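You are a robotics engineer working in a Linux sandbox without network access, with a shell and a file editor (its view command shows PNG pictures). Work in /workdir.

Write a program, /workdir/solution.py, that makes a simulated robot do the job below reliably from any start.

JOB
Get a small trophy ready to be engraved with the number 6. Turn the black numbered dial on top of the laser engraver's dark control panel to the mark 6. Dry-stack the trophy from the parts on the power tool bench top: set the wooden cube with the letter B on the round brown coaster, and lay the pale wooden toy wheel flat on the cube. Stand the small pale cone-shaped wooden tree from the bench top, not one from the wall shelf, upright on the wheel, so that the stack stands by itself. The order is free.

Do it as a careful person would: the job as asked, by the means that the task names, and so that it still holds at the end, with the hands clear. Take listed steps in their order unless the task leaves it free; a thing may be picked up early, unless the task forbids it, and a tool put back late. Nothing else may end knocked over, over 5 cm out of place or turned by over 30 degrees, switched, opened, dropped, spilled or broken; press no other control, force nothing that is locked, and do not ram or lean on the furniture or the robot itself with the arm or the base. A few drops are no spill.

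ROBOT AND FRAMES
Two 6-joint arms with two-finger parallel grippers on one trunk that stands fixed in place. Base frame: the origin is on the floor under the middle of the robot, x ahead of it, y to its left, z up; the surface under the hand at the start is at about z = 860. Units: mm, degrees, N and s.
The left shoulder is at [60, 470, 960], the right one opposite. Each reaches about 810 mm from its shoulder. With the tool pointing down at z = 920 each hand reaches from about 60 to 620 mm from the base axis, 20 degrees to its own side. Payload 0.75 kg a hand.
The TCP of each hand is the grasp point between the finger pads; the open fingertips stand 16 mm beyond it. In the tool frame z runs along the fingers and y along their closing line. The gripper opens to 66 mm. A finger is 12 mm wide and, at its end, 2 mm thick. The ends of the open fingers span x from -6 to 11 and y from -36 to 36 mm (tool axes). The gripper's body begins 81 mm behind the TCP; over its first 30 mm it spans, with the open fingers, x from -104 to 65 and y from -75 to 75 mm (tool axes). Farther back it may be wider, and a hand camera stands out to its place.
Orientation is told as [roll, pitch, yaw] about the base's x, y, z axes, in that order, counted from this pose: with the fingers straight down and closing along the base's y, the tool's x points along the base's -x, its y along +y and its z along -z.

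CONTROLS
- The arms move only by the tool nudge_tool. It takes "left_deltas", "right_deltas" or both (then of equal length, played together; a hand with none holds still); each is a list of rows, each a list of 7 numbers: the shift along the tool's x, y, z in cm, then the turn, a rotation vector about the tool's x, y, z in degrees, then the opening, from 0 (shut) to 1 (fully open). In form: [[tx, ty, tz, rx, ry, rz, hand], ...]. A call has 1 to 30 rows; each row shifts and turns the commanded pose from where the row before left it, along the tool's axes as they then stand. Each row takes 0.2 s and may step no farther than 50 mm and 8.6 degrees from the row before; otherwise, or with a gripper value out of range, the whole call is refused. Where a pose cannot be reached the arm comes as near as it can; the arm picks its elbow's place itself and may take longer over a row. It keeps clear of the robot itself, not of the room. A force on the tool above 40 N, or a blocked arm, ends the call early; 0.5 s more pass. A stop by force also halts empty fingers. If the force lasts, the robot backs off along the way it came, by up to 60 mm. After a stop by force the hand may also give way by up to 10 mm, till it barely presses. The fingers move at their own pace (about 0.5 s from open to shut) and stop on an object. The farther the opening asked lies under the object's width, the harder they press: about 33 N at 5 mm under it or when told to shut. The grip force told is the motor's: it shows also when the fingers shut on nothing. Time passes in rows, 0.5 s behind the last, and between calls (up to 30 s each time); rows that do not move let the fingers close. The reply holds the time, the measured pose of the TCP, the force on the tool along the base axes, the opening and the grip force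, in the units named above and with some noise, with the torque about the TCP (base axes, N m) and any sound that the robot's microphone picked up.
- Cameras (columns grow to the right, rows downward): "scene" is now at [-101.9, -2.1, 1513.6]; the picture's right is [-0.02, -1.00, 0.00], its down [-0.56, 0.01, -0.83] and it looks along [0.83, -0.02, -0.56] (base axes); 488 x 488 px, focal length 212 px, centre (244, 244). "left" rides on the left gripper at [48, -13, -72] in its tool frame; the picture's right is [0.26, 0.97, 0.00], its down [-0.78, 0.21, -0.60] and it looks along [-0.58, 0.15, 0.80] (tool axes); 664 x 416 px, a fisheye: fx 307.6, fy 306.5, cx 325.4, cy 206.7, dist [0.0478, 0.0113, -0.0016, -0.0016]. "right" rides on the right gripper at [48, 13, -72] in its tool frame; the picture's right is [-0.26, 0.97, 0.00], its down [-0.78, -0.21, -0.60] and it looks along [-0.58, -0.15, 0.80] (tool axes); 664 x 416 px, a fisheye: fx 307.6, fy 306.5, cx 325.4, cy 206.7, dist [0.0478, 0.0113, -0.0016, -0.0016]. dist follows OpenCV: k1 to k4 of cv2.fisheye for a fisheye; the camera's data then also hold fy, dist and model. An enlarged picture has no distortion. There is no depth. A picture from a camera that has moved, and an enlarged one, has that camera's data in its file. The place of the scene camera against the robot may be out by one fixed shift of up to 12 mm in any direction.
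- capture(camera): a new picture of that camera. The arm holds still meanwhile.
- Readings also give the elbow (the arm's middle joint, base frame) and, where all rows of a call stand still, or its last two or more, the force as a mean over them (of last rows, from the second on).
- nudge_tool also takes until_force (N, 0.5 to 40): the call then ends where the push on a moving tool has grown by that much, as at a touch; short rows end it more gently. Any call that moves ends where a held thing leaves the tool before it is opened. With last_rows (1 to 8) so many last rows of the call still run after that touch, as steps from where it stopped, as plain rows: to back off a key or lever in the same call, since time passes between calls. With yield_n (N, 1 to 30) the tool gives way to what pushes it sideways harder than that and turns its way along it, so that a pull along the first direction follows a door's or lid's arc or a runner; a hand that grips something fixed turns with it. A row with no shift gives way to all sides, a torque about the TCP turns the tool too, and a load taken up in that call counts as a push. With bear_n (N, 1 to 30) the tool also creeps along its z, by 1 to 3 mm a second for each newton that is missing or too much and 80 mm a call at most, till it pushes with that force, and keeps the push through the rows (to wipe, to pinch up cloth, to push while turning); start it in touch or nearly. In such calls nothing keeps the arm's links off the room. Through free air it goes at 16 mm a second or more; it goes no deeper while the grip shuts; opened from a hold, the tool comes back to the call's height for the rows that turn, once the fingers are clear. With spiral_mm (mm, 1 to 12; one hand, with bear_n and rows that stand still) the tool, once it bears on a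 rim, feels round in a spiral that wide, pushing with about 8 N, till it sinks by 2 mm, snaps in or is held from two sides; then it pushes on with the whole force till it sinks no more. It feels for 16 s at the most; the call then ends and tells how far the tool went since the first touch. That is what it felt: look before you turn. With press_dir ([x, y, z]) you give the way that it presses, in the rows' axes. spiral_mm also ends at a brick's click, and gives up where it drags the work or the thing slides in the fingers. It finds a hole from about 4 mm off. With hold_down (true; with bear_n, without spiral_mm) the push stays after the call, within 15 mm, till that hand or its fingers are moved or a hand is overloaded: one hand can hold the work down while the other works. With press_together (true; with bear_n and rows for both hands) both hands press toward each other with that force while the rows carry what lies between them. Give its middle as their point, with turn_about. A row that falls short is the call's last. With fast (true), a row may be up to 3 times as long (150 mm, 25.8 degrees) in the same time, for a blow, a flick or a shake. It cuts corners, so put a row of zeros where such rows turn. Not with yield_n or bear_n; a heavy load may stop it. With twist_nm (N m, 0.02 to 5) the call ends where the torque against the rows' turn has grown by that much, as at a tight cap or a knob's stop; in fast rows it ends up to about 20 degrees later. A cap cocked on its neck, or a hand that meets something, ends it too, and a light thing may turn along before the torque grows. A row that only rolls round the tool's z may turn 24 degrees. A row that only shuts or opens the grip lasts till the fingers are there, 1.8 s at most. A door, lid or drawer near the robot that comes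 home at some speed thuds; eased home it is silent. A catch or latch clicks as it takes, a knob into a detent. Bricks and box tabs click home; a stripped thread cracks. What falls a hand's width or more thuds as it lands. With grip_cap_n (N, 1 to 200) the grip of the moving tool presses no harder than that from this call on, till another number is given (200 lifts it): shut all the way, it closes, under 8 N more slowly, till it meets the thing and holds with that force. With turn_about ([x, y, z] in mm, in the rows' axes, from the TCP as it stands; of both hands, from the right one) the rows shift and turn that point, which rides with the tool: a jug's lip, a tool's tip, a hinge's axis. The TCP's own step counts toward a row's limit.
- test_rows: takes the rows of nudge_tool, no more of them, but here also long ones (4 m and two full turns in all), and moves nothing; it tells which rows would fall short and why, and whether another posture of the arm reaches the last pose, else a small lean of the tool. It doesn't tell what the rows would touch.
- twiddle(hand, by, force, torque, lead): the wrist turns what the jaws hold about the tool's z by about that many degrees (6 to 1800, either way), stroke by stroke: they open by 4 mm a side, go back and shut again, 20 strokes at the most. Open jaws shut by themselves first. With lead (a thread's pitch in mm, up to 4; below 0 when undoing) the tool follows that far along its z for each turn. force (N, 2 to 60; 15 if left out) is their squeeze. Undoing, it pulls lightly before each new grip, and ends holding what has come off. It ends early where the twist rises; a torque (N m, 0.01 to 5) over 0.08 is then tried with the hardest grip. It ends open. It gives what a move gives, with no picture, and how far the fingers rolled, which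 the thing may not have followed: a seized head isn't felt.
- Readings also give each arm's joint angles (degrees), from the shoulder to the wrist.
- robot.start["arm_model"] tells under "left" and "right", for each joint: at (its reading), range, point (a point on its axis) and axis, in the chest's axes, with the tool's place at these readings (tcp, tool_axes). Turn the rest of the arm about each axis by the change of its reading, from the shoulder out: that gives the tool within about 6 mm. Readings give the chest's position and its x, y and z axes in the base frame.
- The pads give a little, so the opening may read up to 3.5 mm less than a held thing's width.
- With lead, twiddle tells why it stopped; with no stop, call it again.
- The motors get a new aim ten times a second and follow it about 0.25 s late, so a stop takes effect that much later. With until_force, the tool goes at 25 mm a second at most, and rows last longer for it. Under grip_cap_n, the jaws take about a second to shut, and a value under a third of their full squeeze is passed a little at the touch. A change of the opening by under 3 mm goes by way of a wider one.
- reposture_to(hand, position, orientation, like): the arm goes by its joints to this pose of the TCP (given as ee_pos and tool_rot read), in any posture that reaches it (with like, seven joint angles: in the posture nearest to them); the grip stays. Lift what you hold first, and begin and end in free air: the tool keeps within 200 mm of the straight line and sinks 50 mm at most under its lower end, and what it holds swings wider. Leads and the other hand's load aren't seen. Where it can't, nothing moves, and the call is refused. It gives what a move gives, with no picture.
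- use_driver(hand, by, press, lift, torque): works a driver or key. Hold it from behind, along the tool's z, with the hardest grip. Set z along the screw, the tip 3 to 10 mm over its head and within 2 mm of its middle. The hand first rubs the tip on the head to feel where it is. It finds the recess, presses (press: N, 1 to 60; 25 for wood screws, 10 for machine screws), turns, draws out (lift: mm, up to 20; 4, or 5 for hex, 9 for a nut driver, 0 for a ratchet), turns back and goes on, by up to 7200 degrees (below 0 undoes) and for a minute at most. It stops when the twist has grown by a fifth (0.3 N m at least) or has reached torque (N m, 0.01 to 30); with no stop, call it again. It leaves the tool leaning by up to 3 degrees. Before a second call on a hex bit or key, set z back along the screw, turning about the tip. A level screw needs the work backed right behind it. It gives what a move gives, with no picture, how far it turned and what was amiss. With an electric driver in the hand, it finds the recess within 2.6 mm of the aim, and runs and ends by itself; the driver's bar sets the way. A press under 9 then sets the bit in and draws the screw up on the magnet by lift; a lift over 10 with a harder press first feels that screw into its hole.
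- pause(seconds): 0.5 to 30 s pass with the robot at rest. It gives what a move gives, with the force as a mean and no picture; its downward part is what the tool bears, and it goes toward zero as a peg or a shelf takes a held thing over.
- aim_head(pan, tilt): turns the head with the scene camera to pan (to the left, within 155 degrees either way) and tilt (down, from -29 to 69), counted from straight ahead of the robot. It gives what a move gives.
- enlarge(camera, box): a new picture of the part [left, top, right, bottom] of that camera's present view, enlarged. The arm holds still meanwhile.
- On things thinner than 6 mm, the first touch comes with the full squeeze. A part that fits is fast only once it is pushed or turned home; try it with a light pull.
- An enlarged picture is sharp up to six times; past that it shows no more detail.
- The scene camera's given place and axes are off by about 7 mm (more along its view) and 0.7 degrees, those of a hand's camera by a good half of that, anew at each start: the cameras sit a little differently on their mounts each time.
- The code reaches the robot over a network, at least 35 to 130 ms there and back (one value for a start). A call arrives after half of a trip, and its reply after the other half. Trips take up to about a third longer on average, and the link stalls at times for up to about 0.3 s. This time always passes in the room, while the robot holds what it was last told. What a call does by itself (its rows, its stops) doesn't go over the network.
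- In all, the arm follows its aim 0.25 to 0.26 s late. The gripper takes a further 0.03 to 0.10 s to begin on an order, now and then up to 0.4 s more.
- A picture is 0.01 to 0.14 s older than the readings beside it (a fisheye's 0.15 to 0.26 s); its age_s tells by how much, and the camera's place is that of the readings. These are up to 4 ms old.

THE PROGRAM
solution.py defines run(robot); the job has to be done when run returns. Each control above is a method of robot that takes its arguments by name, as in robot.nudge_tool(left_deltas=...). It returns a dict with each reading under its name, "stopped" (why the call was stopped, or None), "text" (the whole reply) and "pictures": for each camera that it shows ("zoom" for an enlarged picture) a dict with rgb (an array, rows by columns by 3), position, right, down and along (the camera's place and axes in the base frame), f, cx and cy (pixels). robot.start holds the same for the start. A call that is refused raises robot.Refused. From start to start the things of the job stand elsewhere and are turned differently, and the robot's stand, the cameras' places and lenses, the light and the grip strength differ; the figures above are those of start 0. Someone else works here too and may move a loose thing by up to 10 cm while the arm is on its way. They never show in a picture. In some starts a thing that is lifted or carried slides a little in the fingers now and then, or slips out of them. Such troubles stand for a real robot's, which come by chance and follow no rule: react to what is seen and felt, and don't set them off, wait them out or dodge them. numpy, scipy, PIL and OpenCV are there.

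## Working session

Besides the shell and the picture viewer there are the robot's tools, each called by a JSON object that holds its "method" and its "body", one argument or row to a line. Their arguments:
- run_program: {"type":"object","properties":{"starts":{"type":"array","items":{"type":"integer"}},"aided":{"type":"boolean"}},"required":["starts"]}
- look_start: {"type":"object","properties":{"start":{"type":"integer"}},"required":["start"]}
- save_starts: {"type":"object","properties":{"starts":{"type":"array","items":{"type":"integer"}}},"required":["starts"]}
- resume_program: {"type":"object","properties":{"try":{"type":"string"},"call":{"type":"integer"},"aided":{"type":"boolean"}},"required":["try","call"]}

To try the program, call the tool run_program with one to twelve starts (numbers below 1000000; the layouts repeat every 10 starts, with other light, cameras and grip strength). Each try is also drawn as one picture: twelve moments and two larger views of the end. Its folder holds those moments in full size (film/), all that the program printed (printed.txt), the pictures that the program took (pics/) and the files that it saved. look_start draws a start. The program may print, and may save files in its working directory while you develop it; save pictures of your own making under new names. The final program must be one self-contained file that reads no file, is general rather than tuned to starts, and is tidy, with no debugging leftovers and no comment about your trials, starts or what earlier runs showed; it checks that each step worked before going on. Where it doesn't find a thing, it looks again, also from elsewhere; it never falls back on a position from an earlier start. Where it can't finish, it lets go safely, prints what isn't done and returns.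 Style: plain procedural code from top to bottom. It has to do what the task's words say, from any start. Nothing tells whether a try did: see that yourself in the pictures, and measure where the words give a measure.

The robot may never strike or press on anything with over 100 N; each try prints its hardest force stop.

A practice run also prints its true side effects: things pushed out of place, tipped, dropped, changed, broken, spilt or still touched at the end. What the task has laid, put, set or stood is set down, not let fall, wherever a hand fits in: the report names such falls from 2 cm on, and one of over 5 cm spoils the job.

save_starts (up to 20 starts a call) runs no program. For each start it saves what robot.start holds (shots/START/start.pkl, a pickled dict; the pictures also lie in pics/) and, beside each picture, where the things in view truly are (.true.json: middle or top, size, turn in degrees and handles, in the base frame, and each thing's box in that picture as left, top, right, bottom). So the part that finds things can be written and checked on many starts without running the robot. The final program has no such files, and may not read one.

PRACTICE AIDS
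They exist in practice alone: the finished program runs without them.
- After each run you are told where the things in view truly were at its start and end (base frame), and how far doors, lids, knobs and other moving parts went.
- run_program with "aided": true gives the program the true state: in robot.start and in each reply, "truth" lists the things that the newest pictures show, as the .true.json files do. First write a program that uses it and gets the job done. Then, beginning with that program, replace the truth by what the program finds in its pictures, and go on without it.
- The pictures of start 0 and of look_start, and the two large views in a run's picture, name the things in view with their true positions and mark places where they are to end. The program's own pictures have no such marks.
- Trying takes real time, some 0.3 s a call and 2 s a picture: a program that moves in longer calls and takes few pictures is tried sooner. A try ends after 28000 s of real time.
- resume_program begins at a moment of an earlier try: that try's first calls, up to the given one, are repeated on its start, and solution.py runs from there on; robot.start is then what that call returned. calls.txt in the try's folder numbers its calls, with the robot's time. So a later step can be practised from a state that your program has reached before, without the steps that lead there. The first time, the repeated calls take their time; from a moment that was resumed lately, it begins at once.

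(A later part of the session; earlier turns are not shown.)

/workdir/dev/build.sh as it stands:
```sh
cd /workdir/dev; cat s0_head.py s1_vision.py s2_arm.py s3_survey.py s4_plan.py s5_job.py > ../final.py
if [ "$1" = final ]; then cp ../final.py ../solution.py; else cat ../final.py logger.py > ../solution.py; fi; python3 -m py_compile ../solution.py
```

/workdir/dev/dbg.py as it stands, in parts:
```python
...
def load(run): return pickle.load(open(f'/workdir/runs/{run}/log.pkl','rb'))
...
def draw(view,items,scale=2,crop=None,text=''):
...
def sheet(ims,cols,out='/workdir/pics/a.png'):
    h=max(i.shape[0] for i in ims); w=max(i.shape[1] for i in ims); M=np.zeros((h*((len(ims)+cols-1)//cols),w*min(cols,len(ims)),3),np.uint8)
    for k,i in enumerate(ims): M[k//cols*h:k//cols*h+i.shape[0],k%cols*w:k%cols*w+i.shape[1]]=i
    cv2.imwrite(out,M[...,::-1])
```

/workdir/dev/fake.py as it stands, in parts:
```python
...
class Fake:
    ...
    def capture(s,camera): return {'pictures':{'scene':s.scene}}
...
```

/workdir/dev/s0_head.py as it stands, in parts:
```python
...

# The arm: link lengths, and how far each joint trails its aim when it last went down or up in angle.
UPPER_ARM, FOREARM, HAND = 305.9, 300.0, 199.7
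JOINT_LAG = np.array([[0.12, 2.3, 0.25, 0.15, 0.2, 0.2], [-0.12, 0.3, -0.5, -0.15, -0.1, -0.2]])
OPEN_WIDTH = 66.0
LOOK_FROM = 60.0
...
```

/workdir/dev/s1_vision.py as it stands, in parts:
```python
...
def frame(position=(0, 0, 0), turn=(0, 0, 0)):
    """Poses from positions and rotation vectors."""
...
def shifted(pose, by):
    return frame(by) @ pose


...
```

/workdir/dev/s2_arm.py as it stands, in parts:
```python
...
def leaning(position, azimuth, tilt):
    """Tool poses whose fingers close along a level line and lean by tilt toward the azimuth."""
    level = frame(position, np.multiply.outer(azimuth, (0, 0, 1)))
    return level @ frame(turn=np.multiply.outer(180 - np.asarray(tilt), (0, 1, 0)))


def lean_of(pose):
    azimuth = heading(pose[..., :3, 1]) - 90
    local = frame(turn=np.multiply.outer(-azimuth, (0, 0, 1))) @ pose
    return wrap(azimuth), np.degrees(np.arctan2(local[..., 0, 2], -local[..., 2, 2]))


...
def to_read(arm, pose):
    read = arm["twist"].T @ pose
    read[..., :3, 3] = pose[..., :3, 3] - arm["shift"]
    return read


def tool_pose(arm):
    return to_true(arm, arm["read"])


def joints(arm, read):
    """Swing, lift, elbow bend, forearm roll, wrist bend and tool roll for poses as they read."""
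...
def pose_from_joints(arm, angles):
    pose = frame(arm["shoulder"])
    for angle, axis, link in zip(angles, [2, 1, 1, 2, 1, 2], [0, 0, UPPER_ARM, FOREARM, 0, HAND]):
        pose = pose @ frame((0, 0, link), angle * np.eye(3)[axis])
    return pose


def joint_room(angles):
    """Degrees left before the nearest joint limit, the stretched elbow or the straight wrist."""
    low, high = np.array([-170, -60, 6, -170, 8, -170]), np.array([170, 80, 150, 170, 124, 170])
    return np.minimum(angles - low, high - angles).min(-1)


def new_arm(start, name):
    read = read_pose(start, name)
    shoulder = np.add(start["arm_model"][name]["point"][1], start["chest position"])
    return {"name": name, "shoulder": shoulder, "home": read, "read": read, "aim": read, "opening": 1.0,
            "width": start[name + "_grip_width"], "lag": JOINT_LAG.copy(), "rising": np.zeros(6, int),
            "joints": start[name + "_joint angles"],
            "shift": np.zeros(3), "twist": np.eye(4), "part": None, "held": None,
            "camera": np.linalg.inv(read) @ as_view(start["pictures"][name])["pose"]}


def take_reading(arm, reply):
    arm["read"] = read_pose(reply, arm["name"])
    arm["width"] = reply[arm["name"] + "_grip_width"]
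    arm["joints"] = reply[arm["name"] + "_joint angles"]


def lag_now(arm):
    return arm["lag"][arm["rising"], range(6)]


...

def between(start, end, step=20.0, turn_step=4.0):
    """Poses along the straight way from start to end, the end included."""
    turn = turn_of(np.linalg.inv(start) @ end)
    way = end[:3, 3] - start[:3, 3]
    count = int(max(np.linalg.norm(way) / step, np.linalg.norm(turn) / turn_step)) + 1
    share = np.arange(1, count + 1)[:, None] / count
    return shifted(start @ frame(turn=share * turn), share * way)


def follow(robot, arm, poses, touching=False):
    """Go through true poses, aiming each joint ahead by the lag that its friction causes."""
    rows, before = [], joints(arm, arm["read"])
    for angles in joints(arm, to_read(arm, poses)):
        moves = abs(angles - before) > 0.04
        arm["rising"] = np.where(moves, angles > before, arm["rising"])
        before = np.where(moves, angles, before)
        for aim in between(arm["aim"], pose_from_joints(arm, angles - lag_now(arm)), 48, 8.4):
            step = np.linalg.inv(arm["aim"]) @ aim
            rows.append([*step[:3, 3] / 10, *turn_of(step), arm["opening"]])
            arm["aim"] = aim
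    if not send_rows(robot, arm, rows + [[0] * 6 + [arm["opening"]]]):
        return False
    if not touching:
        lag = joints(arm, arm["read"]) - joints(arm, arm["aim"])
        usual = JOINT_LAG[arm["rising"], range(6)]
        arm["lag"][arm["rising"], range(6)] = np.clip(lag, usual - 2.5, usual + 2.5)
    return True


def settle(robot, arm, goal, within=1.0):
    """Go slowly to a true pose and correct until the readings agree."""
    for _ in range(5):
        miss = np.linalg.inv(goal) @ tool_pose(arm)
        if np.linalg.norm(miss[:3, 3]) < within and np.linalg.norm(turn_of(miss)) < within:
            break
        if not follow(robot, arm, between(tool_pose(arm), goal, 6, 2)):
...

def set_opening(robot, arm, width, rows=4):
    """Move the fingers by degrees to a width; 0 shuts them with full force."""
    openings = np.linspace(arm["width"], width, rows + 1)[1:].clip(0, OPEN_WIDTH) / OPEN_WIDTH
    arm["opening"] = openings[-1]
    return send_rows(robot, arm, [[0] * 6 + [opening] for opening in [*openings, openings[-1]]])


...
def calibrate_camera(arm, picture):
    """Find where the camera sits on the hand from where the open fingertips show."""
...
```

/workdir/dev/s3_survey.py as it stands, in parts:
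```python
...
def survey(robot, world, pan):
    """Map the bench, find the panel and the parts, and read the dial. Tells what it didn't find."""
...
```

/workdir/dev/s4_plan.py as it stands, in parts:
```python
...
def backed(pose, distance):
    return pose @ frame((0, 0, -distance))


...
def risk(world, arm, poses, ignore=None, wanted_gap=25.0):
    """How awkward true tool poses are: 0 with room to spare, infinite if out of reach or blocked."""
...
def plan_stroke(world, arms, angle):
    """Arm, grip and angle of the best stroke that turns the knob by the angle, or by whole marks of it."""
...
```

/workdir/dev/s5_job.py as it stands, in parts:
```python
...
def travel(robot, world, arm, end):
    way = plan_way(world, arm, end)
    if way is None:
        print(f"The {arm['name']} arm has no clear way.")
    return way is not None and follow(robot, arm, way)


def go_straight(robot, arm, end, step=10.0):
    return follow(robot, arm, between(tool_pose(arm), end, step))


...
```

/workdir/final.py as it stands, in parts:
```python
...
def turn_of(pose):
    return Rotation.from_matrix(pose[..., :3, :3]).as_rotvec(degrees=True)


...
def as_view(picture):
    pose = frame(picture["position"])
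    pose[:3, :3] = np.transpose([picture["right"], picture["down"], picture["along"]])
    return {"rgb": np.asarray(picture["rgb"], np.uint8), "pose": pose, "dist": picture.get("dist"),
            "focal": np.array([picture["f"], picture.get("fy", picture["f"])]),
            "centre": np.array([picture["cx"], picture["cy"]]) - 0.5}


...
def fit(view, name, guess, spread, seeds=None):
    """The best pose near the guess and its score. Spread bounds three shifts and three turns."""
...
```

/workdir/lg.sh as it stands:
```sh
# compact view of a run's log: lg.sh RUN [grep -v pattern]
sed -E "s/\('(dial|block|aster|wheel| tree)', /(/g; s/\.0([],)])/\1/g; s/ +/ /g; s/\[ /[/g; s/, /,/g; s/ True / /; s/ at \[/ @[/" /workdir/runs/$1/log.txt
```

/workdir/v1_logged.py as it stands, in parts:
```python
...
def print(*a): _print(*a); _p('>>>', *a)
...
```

{"method": "run_program", "body": {
  "starts": [22,23]
}}

```text
start 22: the program ran to its end; ended at 170 s after 113 calls; force stops 0; side effects: none; picture: runs/009_start22/film.png
truly, at the start (base frame, mm): laser engraver numeral dial middle [660.0, 230.0, 1064.0], turned to 90.0 degrees (shut 0.0, open 270.0); letter block middle [546.0, 132.0, 880.0], turned -118.0 degrees; coaster middle [627.0, -125.0, 867.0], turned -100.0 degrees; toy wheel middle [450.0, 0.0, 867.0], turned 90.0 degrees; turned tree middle [480.0, -120.0, 911.0], turned 90.0 degrees; laser engraver start button middle [550.0, 250.0, 1054.0], slid to -0.0 (shut 0.0, open 4.0); laser engraver mode dial middle [486.0, 230.0, 960.0], turned to -0.0 degrees (shut 0.0, open 90.0); laser engraver lid middle [646.0, 500.0, 1041.0], turned to -0.0 degrees (shut 0.0, open 92.0); battery pack middle [568.0, -480.0, 897.0], turned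 -139.0 degrees; battery pack release button middle [485.0, -295.0, 882.0], turned to -0.0 degrees (shut 0.0, open 12.0); laser engraver stop button middle [550.0, 210.0, 1054.0], slid to -0.0 (shut 0.0, open 4.0); battery pack middle [540.0, -300.0, 886.0], turned -95.0 degrees
truly, at the end (base frame, mm): laser engraver numeral dial middle [660.0, 230.0, 1064.0], turned to 90.0 degrees (shut 0.0, open 270.0); letter block middle [546.0, 132.0, 880.0], turned -118.0 degrees; coaster middle [627.0, -125.0, 867.0], turned -100.0 degrees; toy wheel middle [450.0, 0.0, 867.0], turned 90.0 degrees; turned tree middle [480.0, -120.0, 911.0], turned 90.0 degrees; laser engraver stop button middle [550.0, 210.0, 1054.0], slid to -0.0 (shut 0.0, open 4.0); laser engraver start button middle [550.0, 250.0, 1054.0], slid to -0.0 (shut 0.0, open 4.0); laser engraver mode dial middle [486.0, 230.0, 960.0], turned to -0.0 degrees (shut 0.0, open 90.0); battery pack release button middle [485.0, -295.0, 882.0], turned to -0.0 degrees (shut 0.0, open 12.0); battery pack middle [540.0, -300.0, 886.0], turned -95.0 degrees; battery charger middle [790.0, -130.0, 888.0], turned -90.0 degrees; laser engraver lid middle [646.0, 500.0, 1041.0], turned to -0.0 degrees (shut 0.0, open 92.0); power tool bench second upper drawer middle [575.0, 200.0, 732.0], slid to 0.0 (shut 0.0, open 336.0); battery pack middle [568.0, -480.0, 897.0], turned -139.0 degrees
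truly, parts that move: laser engraver numeral dial turns from 0 (shut) to 270 (open) degrees: 90 at the start, 90 to 90 on the way, 90 at the end; laser engraver start button slides from 0 (shut) to 4 (open) mm: -0 at the start, -0 to -0 on the way, -0 at the end; laser engraver mode dial turns from 0 (shut) to 90 (open) degrees: -0 at the start, -0 to -0 on the way, -0 at the end; laser engraver lid turns from 0 (shut) to 92 (open) degrees: -0 at the start, -0 to -0 on the way, -0 at the end; battery pack release button turns from 0 (shut) to 12 (open) degrees: -0 at the start, -0 to -0 on the way, -0 at the end; laser engraver stop button slides from 0 (shut) to 4 (open) mm: -0 at the start, -0 to -0 on the way, -0 at the end; power tool bench third upper drawer slides from 0 (shut) to 336 (open) mm: 0 at the start, 0 to 0 on the way, 0 at the end; power tool bench second upper drawer slides from 0 (shut) to 336 (open) mm: 0 at the start, 0 to 0 on the way, 0 at the end

start 23: the program ran to its end; ended at 175 s after 113 calls; force stops 0; side effects: none; picture: runs/009_start23/film.png
truly, at the start (base frame, mm): laser engraver numeral dial middle [560.0, 130.0, 1064.0], turned to 90.0 degrees (shut 0.0, open 270.0); letter block middle [351.0, 130.0, 880.0], turned 132.0 degrees; coaster middle [526.0, -150.0, 867.0], turned 45.0 degrees; toy wheel middle [350.0, -100.0, 867.0], turned 90.0 degrees; turned tree middle [380.0, -220.0, 911.0], turned 90.0 degrees; laser engraver lid middle [546.0, 400.0, 1041.0], turned to -0.0 degrees (shut 0.0, open 92.0); battery pack release button middle [385.0, -395.0, 882.0], turned to -0.0 degrees (shut 0.0, open 12.0); battery pack middle [440.0, -400.0, 886.0], turned -95.0 degrees; battery pack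 middle [468.0, -580.0, 897.0], turned -139.0 degrees; laser engraver mode dial middle [386.0, 130.0, 960.0], turned to -0.0 degrees (shut 0.0, open 90.0); laser engraver stop button middle [450.0, 110.0, 1054.0], slid to -0.0 (shut 0.0, open 4.0); cordless drill middle [580.0, -610.0, 897.0], turned -83.0 degrees; cordless drill trigger middle [588.0, -613.0, 897.0], slid to -0.0 (shut 0.0, open 8.0)
truly, at the end (base frame, mm): laser engraver numeral dial middle [560.0, 130.0, 1064.0], turned to 90.0 degrees (shut 0.0, open 270.0); letter block middle [351.0, 130.0, 880.0], turned 132.0 degrees; coaster middle [526.0, -150.0, 867.0], turned 45.0 degrees; toy wheel middle [350.0, -100.0, 867.0], turned 90.0 degrees; turned tree middle [380.0, -220.0, 911.0], turned 90.0 degrees; laser engraver start button middle [450.0, 150.0, 1054.0], slid to -0.0 (shut 0.0, open 4.0); laser engraver stop button middle [450.0, 110.0, 1054.0], slid to -0.0 (shut 0.0, open 4.0); laser engraver mode dial middle [386.0, 130.0, 960.0], turned to -0.0 degrees (shut 0.0, open 90.0); laser engraver lid middle [546.0, 400.0, 1041.0], turned to -0.0 degrees (shut 0.0, open 92.0); battery charger middle [690.0, -230.0, 888.0], turned -90.0 degrees; power tool bench second upper drawer middle [475.0, 100.0, 732.0], slid to 0.0 (shut 0.0, open 336.0); battery pack middle [440.0, -400.0, 886.0], turned -95.0 degrees; battery pack release button middle [385.0, -395.0, 882.0], turned to -0.0 degrees (shut 0.0, open 12.0); laser engraver plug middle [878.0, 30.0, 1020.0], turned -90.0 degrees; laser engraver cord middle [834.0, 53.0, 896.0]; turned tree middle [780.0, 126.0, 1470.0], turned -87.0 degrees
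truly, parts that move: laser engraver numeral dial turns from 0 (shut) to 270 (open) degrees: 90 at the start, 90 to 90 on the way, 90 at the end; laser engraver lid turns from 0 (shut) to 92 (open) degrees: -0 at the start, -0 to -0 on the way, -0 at the end; battery pack release button turns from 0 (shut) to 12 (open) degrees: -0 at the start, -0 to -0 on the way, -0 at the end; laser engraver mode dial turns from 0 (shut) to 90 (open) degrees: -0 at the start, -0 to -0 on the way, -0 at the end; laser engraver stop button slides from 0 (shut) to 4 (open) mm: -0 at the start, -0 to -0 on the way, -0 at the end; cordless drill trigger slides from 0 (shut) to 8 (open) mm: -0 at the start, -0 to -0 on the way, -0 at the end; power tool bench second upper drawer slides from 0 (shut) to 336 (open) mm: 0 at the start, 0 to 0 on the way, 0 at the end; m8 nuts drawer slides from 0 (shut) to 110 (open) mm: 0 at the start, 0 to 0 on the way, 0 at the end
```

```bash
cd /workdir && cat > /tmp/a.py <<'E'
import pickle,numpy as np,sys
np.set_printoptions(precision=2,suppress=True,linewidth=170)
for s in (22,23):
    D=pickle.load(open(f'runs/009_start{s}/lag.pkl','rb'))
    print('START',s); line=''; last=None
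    for n,t,q,r,F,st,ja,tx,c in D:
        if t=='come': print(line); line=''; print(' ',n,q.round(0),ja)
        k=t[:4] if t[:4] in('fast','slow') else t
        if k!=last: print(line); line='   %-6s'%k
        last=k
        l=r-q
        line+=' |%4.1f %4.1f %4.1f'%(l[1],l[2],l[4])+('S' if st else '')
    print(line)
print(D[3][7])
print(max(np.linalg.norm(d[4]) for d in D))
E
python3 /tmp/a.py | grep -v '^$'
```

```text
START 22
  right [41.  1. 86. -3. 64. -4.] [40.8, -10.0, 0.0, 97.6, -2.7, 64.1, -3.9]
   come   | 0.2 -0.1  0.4
   up     | 0.3 -0.3  0.1 | 0.1 -0.1 -0.1 | 0.1  0.2 -0.2 | 0.1  0.0 -0.1 | 0.2 -0.0 -0.3 | 0.3 -0.1 -0.2 | 0.2 -0.3  0.1 | 0.2 -0.3 -0.0 |-0.0 -0.0 -0.1
   still  |-0.0  0.1 -0.1 | 0.0  0.0 -0.0 | 0.0  0.1 -0.1 | 0.1  0.1  0.0
   down   | 1.7  0.7  0.4 | 1.7  0.8  0.5 | 1.7  0.8  0.4 | 1.5  0.7  0.5 | 1.5  0.8  0.2 | 1.6  0.9  0.4 | 1.4  1.1  0.1
   fast   |-0.3  0.3 -0.0 | 0.9  1.3  0.7 |-0.6  1.0 -0.5 | 1.4  1.4  0.0 |-0.1 -0.0 -0.1 | 1.6  0.5  0.9 |-0.5  0.4  0.1 | 1.0  1.5  0.1
   slow   | 0.1 -0.2  0.1 | 1.7  0.5  0.2 |-0.1  0.2 -0.2 | 1.7  0.5  0.5 | 0.1 -0.5  0.3 | 1.8  0.3  0.8 |-0.1 -0.3  0.2 | 1.9  0.4  0.6
  right [ 41.  33.  53.   1.  55. -10.] [41.0, 22.6, 0.0, 64.6, 0.4, 55.5, -10.2]
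   come   | 0.6  0.1  0.9
   up     | 0.4 -0.3  0.1 | 0.4 -0.3  0.3 | 0.2  0.3 -0.1 | 0.2  0.1 -0.1 | 0.7 -0.3  0.7 | 0.3  0.2  0.1 | 0.2  0.0 -0.1 | 0.5 -0.3  0.3 | 0.3 -0.1 -0.1
   still  | 0.4 -0.1 -0.0 | 0.4 -0.0 -0.1 | 0.5 -0.1  0.0 | 0.4  0.1 -0.1
   down   | 2.8  0.1  0.6 | 2.8  0.1  0.7 | 2.8  0.2  0.5 | 2.8 -0.0  0.8 | 2.7  0.2  0.7 | 2.8  0.2  0.7 | 2.8  0.1  0.8
   fast   | 0.6 -0.2  0.1 | 1.6  2.3 -0.5 | 0.3  0.1 -0.1 | 2.7  0.1  1.0 | 0.4 -0.5 -0.1 | 2.6 -0.1  1.1 | 0.3 -0.2 -0.0 | 3.1 -0.3  0.9
   slow   | 0.4 -0.0 -0.2 | 2.8  0.3  0.5 | 0.2  0.1 -0.3 | 2.4  1.1  0.2 | 0.5 -0.5  0.5 | 2.7  0.4  0.3 |-0.0  0.4 -0.3 | 2.4  0.8  0.6
  left [-46.  39.  24.  29.  86. -55.] [46.0, 28.5, 0.0, 34.8, -28.0, 86.9, 54.8]
   come   | 0.8  0.0  0.4
   up     |-0.3  0.8 -0.6 |-0.3  1.1 -0.8 | 0.1  0.5 -0.4 | 0.1  0.5 -0.3 |-0.0  0.5 -0.3 |-0.3  1.1 -0.5 |-0.1  0.7 -0.3 | 0.2  0.3  0.0 | 0.4  0.2  0.2
   still  | 0.4  0.3  0.1 | 0.4  0.4 -0.0 | 0.5  0.4  0.1 | 0.5  0.4  0.0
   down   | 2.6  0.1  0.5 | 2.4  0.8  0.2 | 2.6  0.7  0.4 | 2.1  1.1 -0.3 | 2.1  1.0 -0.2 | 2.0  1.1 -0.2 | 1.9  1.4 -0.4
   fast   | 0.1 -0.1 -0.1 | 2.9 -0.2  0.8 | 0.3  0.3 -0.5 | 3.2 -0.1  0.9 | 0.1  0.8 -0.6 | 3.3 -0.3  0.9 | 0.6 -0.1 -0.3 | 2.3  1.8 -0.4
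   slow   | 0.4  1.0 -0.5 | 2.1  1.8 -0.1 |-0.4  1.2 -0.3 | 2.6  0.4  0.7 | 0.6 -0.1  0.3 | 2.6  0.4  1.0 |-0.2  1.0 -0.5 | 2.5  0.5  0.6
START 23
  right [41.  1. 86. -3. 64. -4.] [40.6, -10.2, 0.0, 97.6, -2.6, 64.0, -4.3]
   come   | 0.1 -0.1  0.3
   up     |-0.0  0.0 -0.2 | 0.0 -0.2  0.1 |-0.1 -0.1 -0.2 | 0.0 -0.2  0.0 |-0.1  0.0 -0.3 |-0.0 -0.1 -0.2 | 0.1 -0.2  0.2 | 0.0 -0.2 -0.0 |-0.1  0.1 -0.3
   still  |-0.1  0.2 -0.3 |-0.1  0.2 -0.2 |-0.1  0.2 -0.2 |-0.1  0.2 -0.3
   down   | 1.6  1.0  0.5 | 1.9  0.6  0.6 | 1.9  0.6  0.6 | 1.8  0.8  0.4 | 1.8  0.6  0.6 | 1.7  0.6  0.3 | 1.8  0.7  0.3
   fast   | 0.3 -0.3 -0.2 | 1.4  0.8  0.7 |-0.2  0.3 -0.7 | 1.8  0.6  0.4 |-0.1 -0.3  0.1 | 1.6  0.6  0.7 |-0.4  0.1 -0.1 | 1.6  0.7  0.7
   slow   |-0.2 -0.0  0.0 | 1.7  0.9  0.4 |-0.0 -0.2  0.0 | 1.7  0.9  0.3 | 0.0 -0.3  0.1 | 1.5  1.0  0.4 |-0.1 -0.0 -0.1 | 1.6  0.6  0.6
  right [ 41.  33.  53.   1.  55. -10.] [41.1, 22.5, 0.0, 64.9, 0.4, 55.3, -9.9]
   come   | 0.5  0.3  0.7
   up     | 0.5 -0.6  0.6 | 0.2  0.1  0.0 | 0.3 -0.1  0.1 | 0.3 -0.1  0.1 | 0.3 -0.3  0.0 | 0.3 -0.3  0.1 | 0.4 -0.5  0.4 | 0.3 -0.2  0.1 | 0.2 -0.0 -0.1
   still  | 0.2 -0.1  0.0 | 0.2  0.0 -0.1 | 0.3 -0.0  0.0 | 0.2  0.1 -0.1
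   down   | 2.5  0.9  0.3 | 2.5  1.1  0.2 | 2.7  0.4  0.6 | 2.7  0.5  0.7 | 2.7  0.3  0.6 | 2.7  0.4  0.5 | 2.6  0.8  0.4
   fast   |-0.1  0.2 -0.1 | 3.1 -0.3  1.2 | 0.8 -1.3  0.9 | 2.8 -0.2  1.2 |-0.6  0.7 -0.2 | 2.3  0.9  0.8 | 0.1  0.0 -0.2 | 3.0  0.2  0.6
   slow   | 0.3 -0.4  0.3 | 2.7  0.8  0.6 | 0.1  0.1 -0.2 | 2.5  1.0  0.5 | 0.1  0.3 -0.5 | 2.8  0.7  0.3 | 0.2 -0.0 -0.2 | 2.7  0.7  0.7
  left [-46.  39.  24.  29.  86. -55.] [46.3, 27.4, 0.0, 36.8, -28.4, 86.2, 55.6]
   come   |-0.1  1.6  0.1
   up     |-0.1  1.0 -0.4 | 0.1  0.8 -0.2 |-0.2  0.8 -0.6 | 0.0  0.5 -0.4 | 0.2  0.4 -0.2 | 0.3 -0.1  0.0 | 0.0  0.4 -0.2 | 0.2  0.3 -0.2 | 0.3  0.3 -0.2
   still  | 0.3  0.5 -0.3 | 0.4  0.2 -0.1 | 0.4  0.3 -0.1 | 0.5  0.2 -0.0
   down   | 2.5  0.6 -0.2 | 2.8 -0.1  0.4 | 3.0 -0.2  0.6 | 2.7  0.2  0.3 | 2.7  0.1  0.3 | 2.6  0.2  0.0 | 2.6  0.5  0.1
   fast   |-0.2  1.3 -0.7 | 3.4 -0.6  1.0 | 0.8 -1.1  0.2 | 3.2 -0.1  0.7 | 1.3 -2.0  0.6 | 2.9 -0.0  0.3 | 1.0 -0.8  0.3 | 3.2 -0.4  1.1
   slow   | 0.2  0.3 -0.3 | 3.4 -0.7  0.9 | 0.3 -0.4  0.1 | 2.9  0.1  0.8 | 0.3 -0.2 -0.1 | 3.0 -0.6  0.9 | 0.3 -0.4  0.1 | 2.4  0.8  0.2
clock: 10.8
left_ee_pos: [300.2, 470.5, 1158.0]
left_tool_rot: [0.0, 0.4, -0.1]
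left_wrist_force: [0.1, 0.0, -0.5]
left_ft_torque: [0.0, -0.14, -0.05]
left_grip_width: 65.9
left_grip_force: 0.1
left_joint angles: [-0.1, -19.3, 0.0, 90.8, 0.0, 108.9, -0.2]
left_elbow: [17.0, 469.9, 1263.2]
right_ee_pos: [334.8, -197.8, 1053.0]
right_tool_rot: [0.7, -18.6, 44.9]
right_wrist_force: [0.8, 0.0, 4.5]
right_ft_torque: [0.17, -0.32, 0.06]
right_grip_width: 65.9
right_grip_force: 0.1
right_joint angles: [44.2, -6.7, 0.0, 101.1, 1.0, 67.2, -1.1]
right_elbow: [77.0, -453.0, 1265.1]
right joints allow a turn about the tool's z of: [170.0, -170.0]
chest position: [0.1, 0.0, 959.9]
chest axes: [[1.0, 0.0, 0.0], [0.0, 1.0, 0.0], [0.0, 0.0, 1.0]]
head pan, tilt: [6.8, 47.6]
36.42375598424742
```

```bash
cd /workdir
cat dev/dbg.py; sh lg.sh 007_start21 | grep -E 'look' | cut -c1-70 | tail -22; ls runs/007_start21 runs/007_start21/pics | head -60
```

```text
import pickle
np.set_printoptions(precision=2,suppress=True,linewidth=170)
def load(run): return pickle.load(open(f'/workdir/runs/{run}/log.pkl','rb'))
TRUE={'cube':'letter block','wheel':'toy wheel','tree':'turned tree','coaster':'coaster','panel':'laser engraver numeral dial'}
def true_pose(truth,name):
    t=[t for t in truth if t['name']==TRUE[name]]
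    if not t: return None
    t=t[0]
    if name=='panel': return frame(t['pivot'])
    return frame([*t['centre'][:2],t['foot_top_z'][0]],[0,0,t['yaw']])
def draw(view,items,scale=2,crop=None,text=''):
    im=cv2.resize(view['rgb'],None,fx=scale,fy=scale,interpolation=cv2.INTER_CUBIC); allp=[]
    if 'hidden' in view:
        h=cv2.resize(view['hidden'].astype(np.uint8),None,fx=scale,fy=scale)>0; im[h]=(im[h]*.6+[0,0,90]).astype(np.uint8)
    for name,pose in items:
        e=open_edges(view,name,pose); px=(project(view,place_points(pose,e[:,:3]))+.5)*scale-.5; allp.append(px)
        for u in px: cv2.circle(im,(int(round(u[0]*4)),int(round(u[1]*4))),4,(0,255,0) if name!='coaster' else (0,255,255),-1,shift=2)
    if crop:
        a=np.vstack(allp); c=(a.min(0)+a.max(0))/2; im=cv2.getRectSubPix(im,(crop,crop),(float(round(c[0]))+.5,float(round(c[1]))+.5))
    cv2.putText(im,text,(3,14),0,.5,(255,0,0),1)
    return im
def sheet(ims,cols,out='/workdir/pics/a.png'):
    h=max(i.shape[0] for i in ims); w=max(i.shape[1] for i in ims); M=np.zeros((h*((len(ims)+cols-1)//cols),w*min(cols,len(ims)),3),np.uint8)
    for k,i in enumerate(ims): M[k//cols*h:k//cols*h+i.shape[0],k%cols*w:k%cols*w+i.shape[1]]=i
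    cv2.imwrite(out,M[...,::-1])
[46 73s] look False [0. 0. 0.] [0. 0. 0.] w 66.0 (90) ([309,55,880],0)
[61 104s] look False [0. 0. 0.] [0. 0. 0.] w 66.0 (90) ([309,55,880],0
[63 106s] look False [0. 0. 0.] [0. 0. 0.] w 66.0 (90) ([309,55,880],0
[70 114s] look False [0. 0. 0.] [0. 0. 0.] w 66.0 (90) ([309,55,880],0
[85 146s] look False [0. 0. 0.] [0. 0. 0.] w 66.0 (90) ([309,55,880],0
[87 148s] look False [0. 0. 0.] [0. 0. 0.] w 66.0 (90) ([309,55,880],0
[94 157s] look False [0. 0. 0.] [0. 0. 0.] w 66.0 (90) ([309,55,880],0
[114 203s] look [12.2 -7.5 -2.1] [1.4 -1.1 2.2] w 66.0 (179.8) ([309,5
[116 206s] look [14.5 -6.4 0.6] [0.8 -1.4 1.8] w 66.0 (179.8) ([309,55
[121 212s] look [14.4 -6.7 0.2] [0.7 -1.6 1.6] w 66.0 (179.8) ([309,55
[127 222s] look [14.1 -9. -0.4] [0.7 -1.5 2. ] w 39.0 (179.8) ([396,27
[129 226s] look [14. -9.8 0.7] [0.6 -1.8 1.9] w 39.0 (179.8) ([458,-7,
[148 263s] look [12. -6.9 -0.9] [1.5 -1.1 2.1] w 66.0 (179.8) ([460,-4
[150 266s] look [15.9 -5.8 1.5] [0.8 -1.5 1.8] w 66.0 (179.8) ([460,-4
[154 271s] look [15.5 -6.5 1.1] [0.6 -1.4 1.7] w 66.0 (179.8) ([460,-4
[159 280s] look [15.4 -10. -0.4] [0.9 -1.6 2.2] w 46.6 (179.8) ([460,-
[161 284s] look [16.1 -10.8 1.8] [1.1 -2. 2.2] w 46.6 (179.8) ([460,-4
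[179 316s] look [12.4 -4.5 0.5] [0.4 -1.6 1.7] w 65.6 (179.8) ([461,-3
[181 319s] look [14.5 -7.1 2.2] [0.2 -1.9 1.6] w 65.6 (179.8) ([461,-3
[183 323s] look [15. -7.2 1.7] [0.3 -2. 1.6] w 65.6 (179.8) ([461,-3,8
[188 334s] look [16.6 -10.1 1.2] [0.6 -1.9 2. ] w 45.1 (179.8) ([461,-
[190 337s] look [16.8 -11.5 1.7] [0.6 -2.1 2. ] w 45.1 (179.8) ([461,-
runs/007_start21:
calls.txt
film
film.png
log.txt
pics
printed.txt
solution.py
views.pkl

runs/007_start21/pics:
000_left.json
000_left.png
000_right.json
000_right.png
000_scene.json
000_scene.png
004_scene.json
004_scene.png
005_zoom.json
005_zoom.png
006_zoom.json
006_zoom.png
007_zoom.json
007_zoom.png
008_zoom.json
008_zoom.png
009_zoom.json
009_zoom.png
011_zoom.json
011_zoom.png
012_zoom.json
012_zoom.png
014_zoom.json
014_zoom.png
017_left.json
017_left.png
019_left.json
019_left.png
027_left.json
027_left.png
034_scene.json
034_scene.png
035_zoom.json
035_zoom.png
036_zoom.json
036_zoom.png
037_zoom.json
037_zoom.png
038_zoom.json
038_zoom.png
039_zoom.json
039_zoom.png
041_zoom.json
041_zoom.png
042_zoom.json
042_zoom.png
044_zoom.json
044_zoom.png
047_left.json
```

```bash
cd /workdir && cat >> dev/dbg.py <<'E'
def views(run):
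    out=[]
    for n,name,pose,score,v,guess,spread in pickle.load(open(f'/workdir/runs/{run}/views.pkl','rb')):
        v=dict(v); v['rgb']=cv2.imdecode(v['rgb'],1)
        if 'hidden' in v: v['hidden']=cv2.imdecode(v['hidden'],0)>0
        out.append((n,name,pose,score,v,guess,spread))
    return out
E
cat > /tmp/a.py <<'E'
exec(open('/workdir/final.py').read()); exec(open('/workdir/dev/dbg.py').read())
V=[v for v in views('007_start21') if v[1]=='panel' and v[4]['dist'] is not None]
ims=[cv2.imread('/workdir/runs/007_start21/pics/017_left.png')[...,::-1]]
for k in (1,3,15):
    n,name,pose,score,v,g,s=V[k]; ims.append(draw(v,[(name,pose)],1,text='%d %.2f'%(n,score)))
sheet(ims,2)
E
python3 /tmp/a.py
```

```text
(no output)
```

View /workdir/pics/a.png

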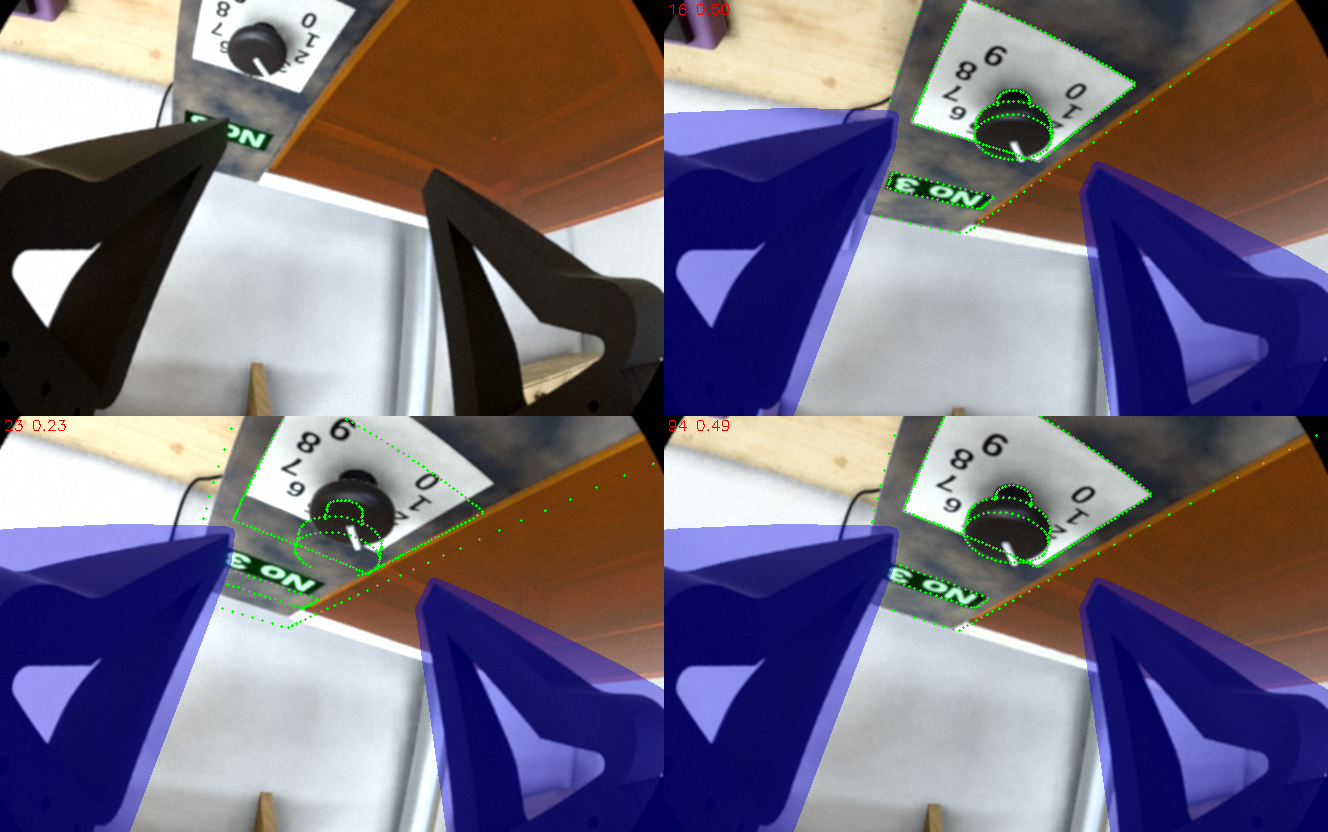

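```bash
cd /workdir && cat > /tmp/a.py <<'E'
exec(open('/workdir/final.py').read()); exec(open('/workdir/dev/dbg.py').read())
import json,glob
V=[v for v in views('007_start21') if v[1]=='panel' and v[4]['dist'] is not None]
for f in sorted(glob.glob('/workdir/runs/007_start21/pics/*_left.json'))[1:]:
    j=json.load(open(f)); im=cv2.imread(f[:-4]+'png')[...,::-1]
    for n,name,pose,score,v,g,s in V[1::2]:
        if (v['rgb']==im).all():
            P=as_view(dict(j,rgb=im))['pose']; d=np.linalg.inv(v['pose'])@P
            p2,s2=pose,score
            v2=dict(v)
            for sp in ([14,14,14,0,0,0],[4,4,4,3,3,3],[3,3,3,3,3,3]):
                p2,s2=fit(v2,'panel',p2,sp)
            print(f[-13:],n,j.get('age_s'),d[:3,3],turn_of(d),'|',p2[:3,3],turn_of(p2),'%.2f'%s2)
print(j)
E
python3 /tmp/a.py; sed -n 10,30p runs/007_start21/calls.txt | cut -c1-200
```

```text
019_left.json 16 0.21 [ 1.55 -1.58 -4.96] [0.07 0.09 0.12] | [ 566.56  168.39 1069.15] [-3.19 -5.19  2.09] 0.50
027_left.json 23 0.199 [ 1.86 -0.67 -5.48] [ 0.01 -0.04  0.02] | [ 561.08  169.97 1057.16] [-2.6  -3.16  0.12] 0.48
049_left.json 40 0.205 [ 1.49 -1.75 -5.09] [0.08 0.04 0.09] | [ 566.2   168.33 1070.02] [-3.98 -4.92  1.23] 0.50
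056_left.json 46 0.196 [ 1.65 -0.56 -5.52] [0.03 0.05 0.03] | [ 561.66  170.47 1057.4 ] [-2.57 -3.28  0.21] 0.49
078_left.json 63 0.205 [ 1.7  -0.67 -5.42] [ 0.01 -0.01  0.  ] | [ 565.59  168.44 1068.89] [-3.77 -4.77  1.  ] 0.50
086_left.json 70 0.228 [ 1.49 -0.95 -5.63] [-0.02 -0.02  0.04] | [ 561.47  169.59 1056.55] [-2.64 -3.28 -0.21] 0.48
107_left.json 87 0.205 [ 1.53  0.1  -5.95] [-0.   -0.05 -0.11] | [ 564.06  170.35 1063.07] [-3.01 -3.97  0.72] 0.50
115_left.json 94 0.219 [ 1.8  -0.54 -5.83] [0.04 0.02 0.01] | [ 561.09  170.32 1057.21] [-1.72 -3.29  1.21] 0.49
{'position': [466.8, 133.9, 1138.0], 'right': [-0.4488, 0.8643, -0.2268], 'down': [0.1613, 0.3279, 0.9308], 'along': [0.879, 0.3812, -0.2866], 'f': 307.6, 'cx': 325.4, 'cy': 206.7, 'fy': 306.5, 'dist': [0.0478, 0.0113, -0.0016, -0.0016], 'model': 'fisheye', 'age_s': 0.219}
10 16.1 s enlarge
11 17.3 s enlarge
12 18.5 s enlarge
13 24.1 s nudge_tool
14 24.1 s capture
15 26.3 s nudge_tool
16 26.4 s capture
17 28.8 s nudge_tool
18 29.7 s nudge_tool
19 30.7 s nudge_tool
20 31.7 s nudge_tool
21 32.6 s nudge_tool
22 33.6 s nudge_tool
23 33.6 s capture
24 35.8 s nudge_tool
25 38.1 s nudge_tool
26 43.4 s nudge_tool
27 44.5 s aim_head
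28 44.5 s capture
29 44.6 s enlarge
30 44.6 s enlarge
```

```bash
cd /workdir/dev && python3 - <<'E'
import re
s=open('s0_head.py').read()
a=s.index('# The arm: link lengths'); b=s.index('OPEN_WIDTH =')
s=s[:a]+'''# The arm: link lengths, and how far each joint rests from its aim when it last went down or up in angle.
# The shoulder's lag grows with the reach.
UPPER_ARM, FOREARM, HAND = 305.9, 300.0, 199.7
JOINT_LAG = np.array([[0.1, 0.1, 0.6, 0.15, 0.45, 0.2], [-0.1, -0.35, -0.05, -0.15, -0.05, -0.2]])
SHOULDER_LAG_PER_MM = np.array([0.0049, 0.0015])
'''+s[b:]
open('s0_head.py','w').write(s)
s=open('s2_arm.py').read()
s=s.replace('''"lag": JOINT_LAG.copy(), "rising": np.zeros(6, int),''','''"trim": np.zeros(6), "rising": np.full(6, 0.5),''')
a=s.index('def lag_now'); b=s.index('def between')
s=s[:a]+'''def lag_at(arm, angles):
    """How far friction and weight keep each joint from its aim, given the way it last went."""
    reach = np.dot([UPPER_ARM, FOREARM], np.sin(np.radians(np.cumsum(angles[1:3]))))
    falling, rising = JOINT_LAG + np.outer(SHOULDER_LAG_PER_MM * reach, np.eye(6)[1])
    return falling + (rising - falling) * arm["rising"] + arm["trim"]


def resting_aim(arm):
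    """The aim at which the arm stays where it is without pushing any way."""
    arm["rising"] = np.full(6, 0.5)
    angles = joints(arm, arm["read"])
    return pose_from_joints(arm, angles - lag_at(arm, angles))


def reset_aim(robot, arm):
    """Make the arm's aim known: order the pose at which it already stands."""
    arm["aim"] = aim = resting_aim(arm)
    turn = Rotation.from_matrix(aim[:3, :3] @ np.diag([-1.0, 1.0, -1.0])).as_euler("xyz", degrees=True)
    try:
        take_reading(arm, robot.reposture_to(hand=arm["name"], position=aim[:3, 3].tolist(),
                                             orientation=turn.tolist(), like=arm["joints"]))
    except robot.Refused:
        arm["aim"] = arm["read"]


def send_aims(robot, arm, aims, rest=1):
    """Lead the arm's aim through poses, then rest for some rows. Tells whether all of that ran."""
    rows = []
    for corner in aims:
        for aim in between(arm["aim"], corner, 48, 8.4):
            step = np.linalg.inv(arm["aim"]) @ aim
            rows.append([*step[:3, 3] / 10, *turn_of(step), arm["opening"]])
            arm["aim"] = aim
    return send_rows(robot, arm, rows + [[0] * 6 + [arm["opening"]]] * rest)


def send_rows(robot, arm, rows):
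    """Play rows, and tell whether all of them ran."""
    for first in range(0, len(rows), 30):
        reply = robot.nudge_tool(**{arm["name"] + "_deltas": np.array(rows[first:first + 30], float).tolist()})
        take_reading(arm, reply)
        if reply["stopped"]:
            print(f"The {arm['name']} arm was stopped: {reply['stopped']}")
            reset_aim(robot, arm)
            return False
    return True


'''+s[b:]
a=s.index('def follow'); b=s.index('def set_opening')
s=s[:a]+'''def follow(robot, arm, poses, touching=False):
    """Go through true poses, aiming each joint ahead by its lag. A free move also trims that lag."""
    aims, before = [], joints(arm, arm["read"])
    for angles in joints(arm, to_read(arm, poses)):
        moves = abs(angles - before) > 0.1
        arm["rising"] = np.where(moves, angles > before, arm["rising"])
        before = np.where(moves, angles, before)
        aims.append(pose_from_joints(arm, angles - lag_at(arm, angles)))
    if not send_aims(robot, arm, aims):
        return False
    if not touching:
        arm["trim"] = np.clip(arm["trim"] + 0.7 * (joints(arm, arm["read"]) - angles), -1.2, 1.2)
    return True


def settle(robot, arm, goal, within=2.0):
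    """Go slowly to a true pose and correct until the readings agree."""
    for _ in range(5):
        if not follow(robot, arm, between(tool_pose(arm), goal, 5, 2)):
            return False
        if np.linalg.norm((tool_pose(arm) - goal)[:3, 3]) < within:
            break
    return np.linalg.norm((tool_pose(arm) - goal)[:3, 3]) < within + 3


'''+s[b:]
s=s.replace("np.array([-170, -60, 6, -170, 8, -170])","np.array([-170, -60, 20, -170, 8, -170])")
open('s2_arm.py','w').write(s)
E
cat > e7.py <<'E'

def run(robot):
    import pickle
    D=[]; np.set_printoptions(precision=1,suppress=True,linewidth=170)
    arms=[new_arm(robot.start,n) for n in('left','right')]
    for arm in arms: calibrate_camera(arm,robot.start['pictures'][arm['name']]); reset_aim(robot,arm)
    world={'level':0}; survey(robot,world,0)
    arm,pick,stroke=plan_stroke(world,arms,(world['mark']-6)*30)
    print(arm['name'],stroke,lean_of(pick),joints(arm,pick))
    def shot(tag):
        r=robot.capture(camera=arm['name']); p=r['pictures'][arm['name']]
        D.append((tag,p,arm['read'].copy(),arm['camera'],r.get('clock'),{k:v for k,v in r.items() if k!='pictures'}))
    def series(tag):
        shot(tag); take_reading(arm,robot.pause(seconds=.5)); shot(tag+' +.5'); take_reading(arm,robot.pause(seconds=2)); shot(tag+' +2.5')
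    az,t=lean_of(pick); k=world['poses']['knob'][:3,3]
    back=frame(turn=(0,0,az))[:3,0]
    for tag,P in [('look0',leaning(k-back*130+(0,0,110),az,0)),('look10',leaning(k-back*100+(0,0,95),az,12))]:
        print(tag,joints(arm,P),risk(world,arm,P),travel(robot,world,arm,P),(tool_pose(arm)-P)[:3,3]); series(tag)
    P=backed(pick,70)
    print(travel(robot,world,arm,P),(tool_pose(arm)-P)[:3,3]); series('back')
    for tag,v in [('above',(0,0,30)),('below',(0,0,-15)),('behind',-30*back),('ahead',20*back),('left',(0,25,0)),('right',(0,-25,0))]:
        go_straight(robot,arm,shifted(P,v)); go_straight(robot,arm,P); print(tag,(tool_pose(arm)-P)[:3,3]); shot(tag); take_reading(arm,robot.pause(seconds=1)); shot(tag+' +1')
    pickle.dump((D,world['poses'],pick),open('dial.pkl','wb'))
E
cat s0_head.py s1_vision.py s2_arm.py s3_survey.py s4_plan.py s5_job.py e7.py > ../solution.py; python3 -m py_compile ../solution.py
```

```text
(no output)
```

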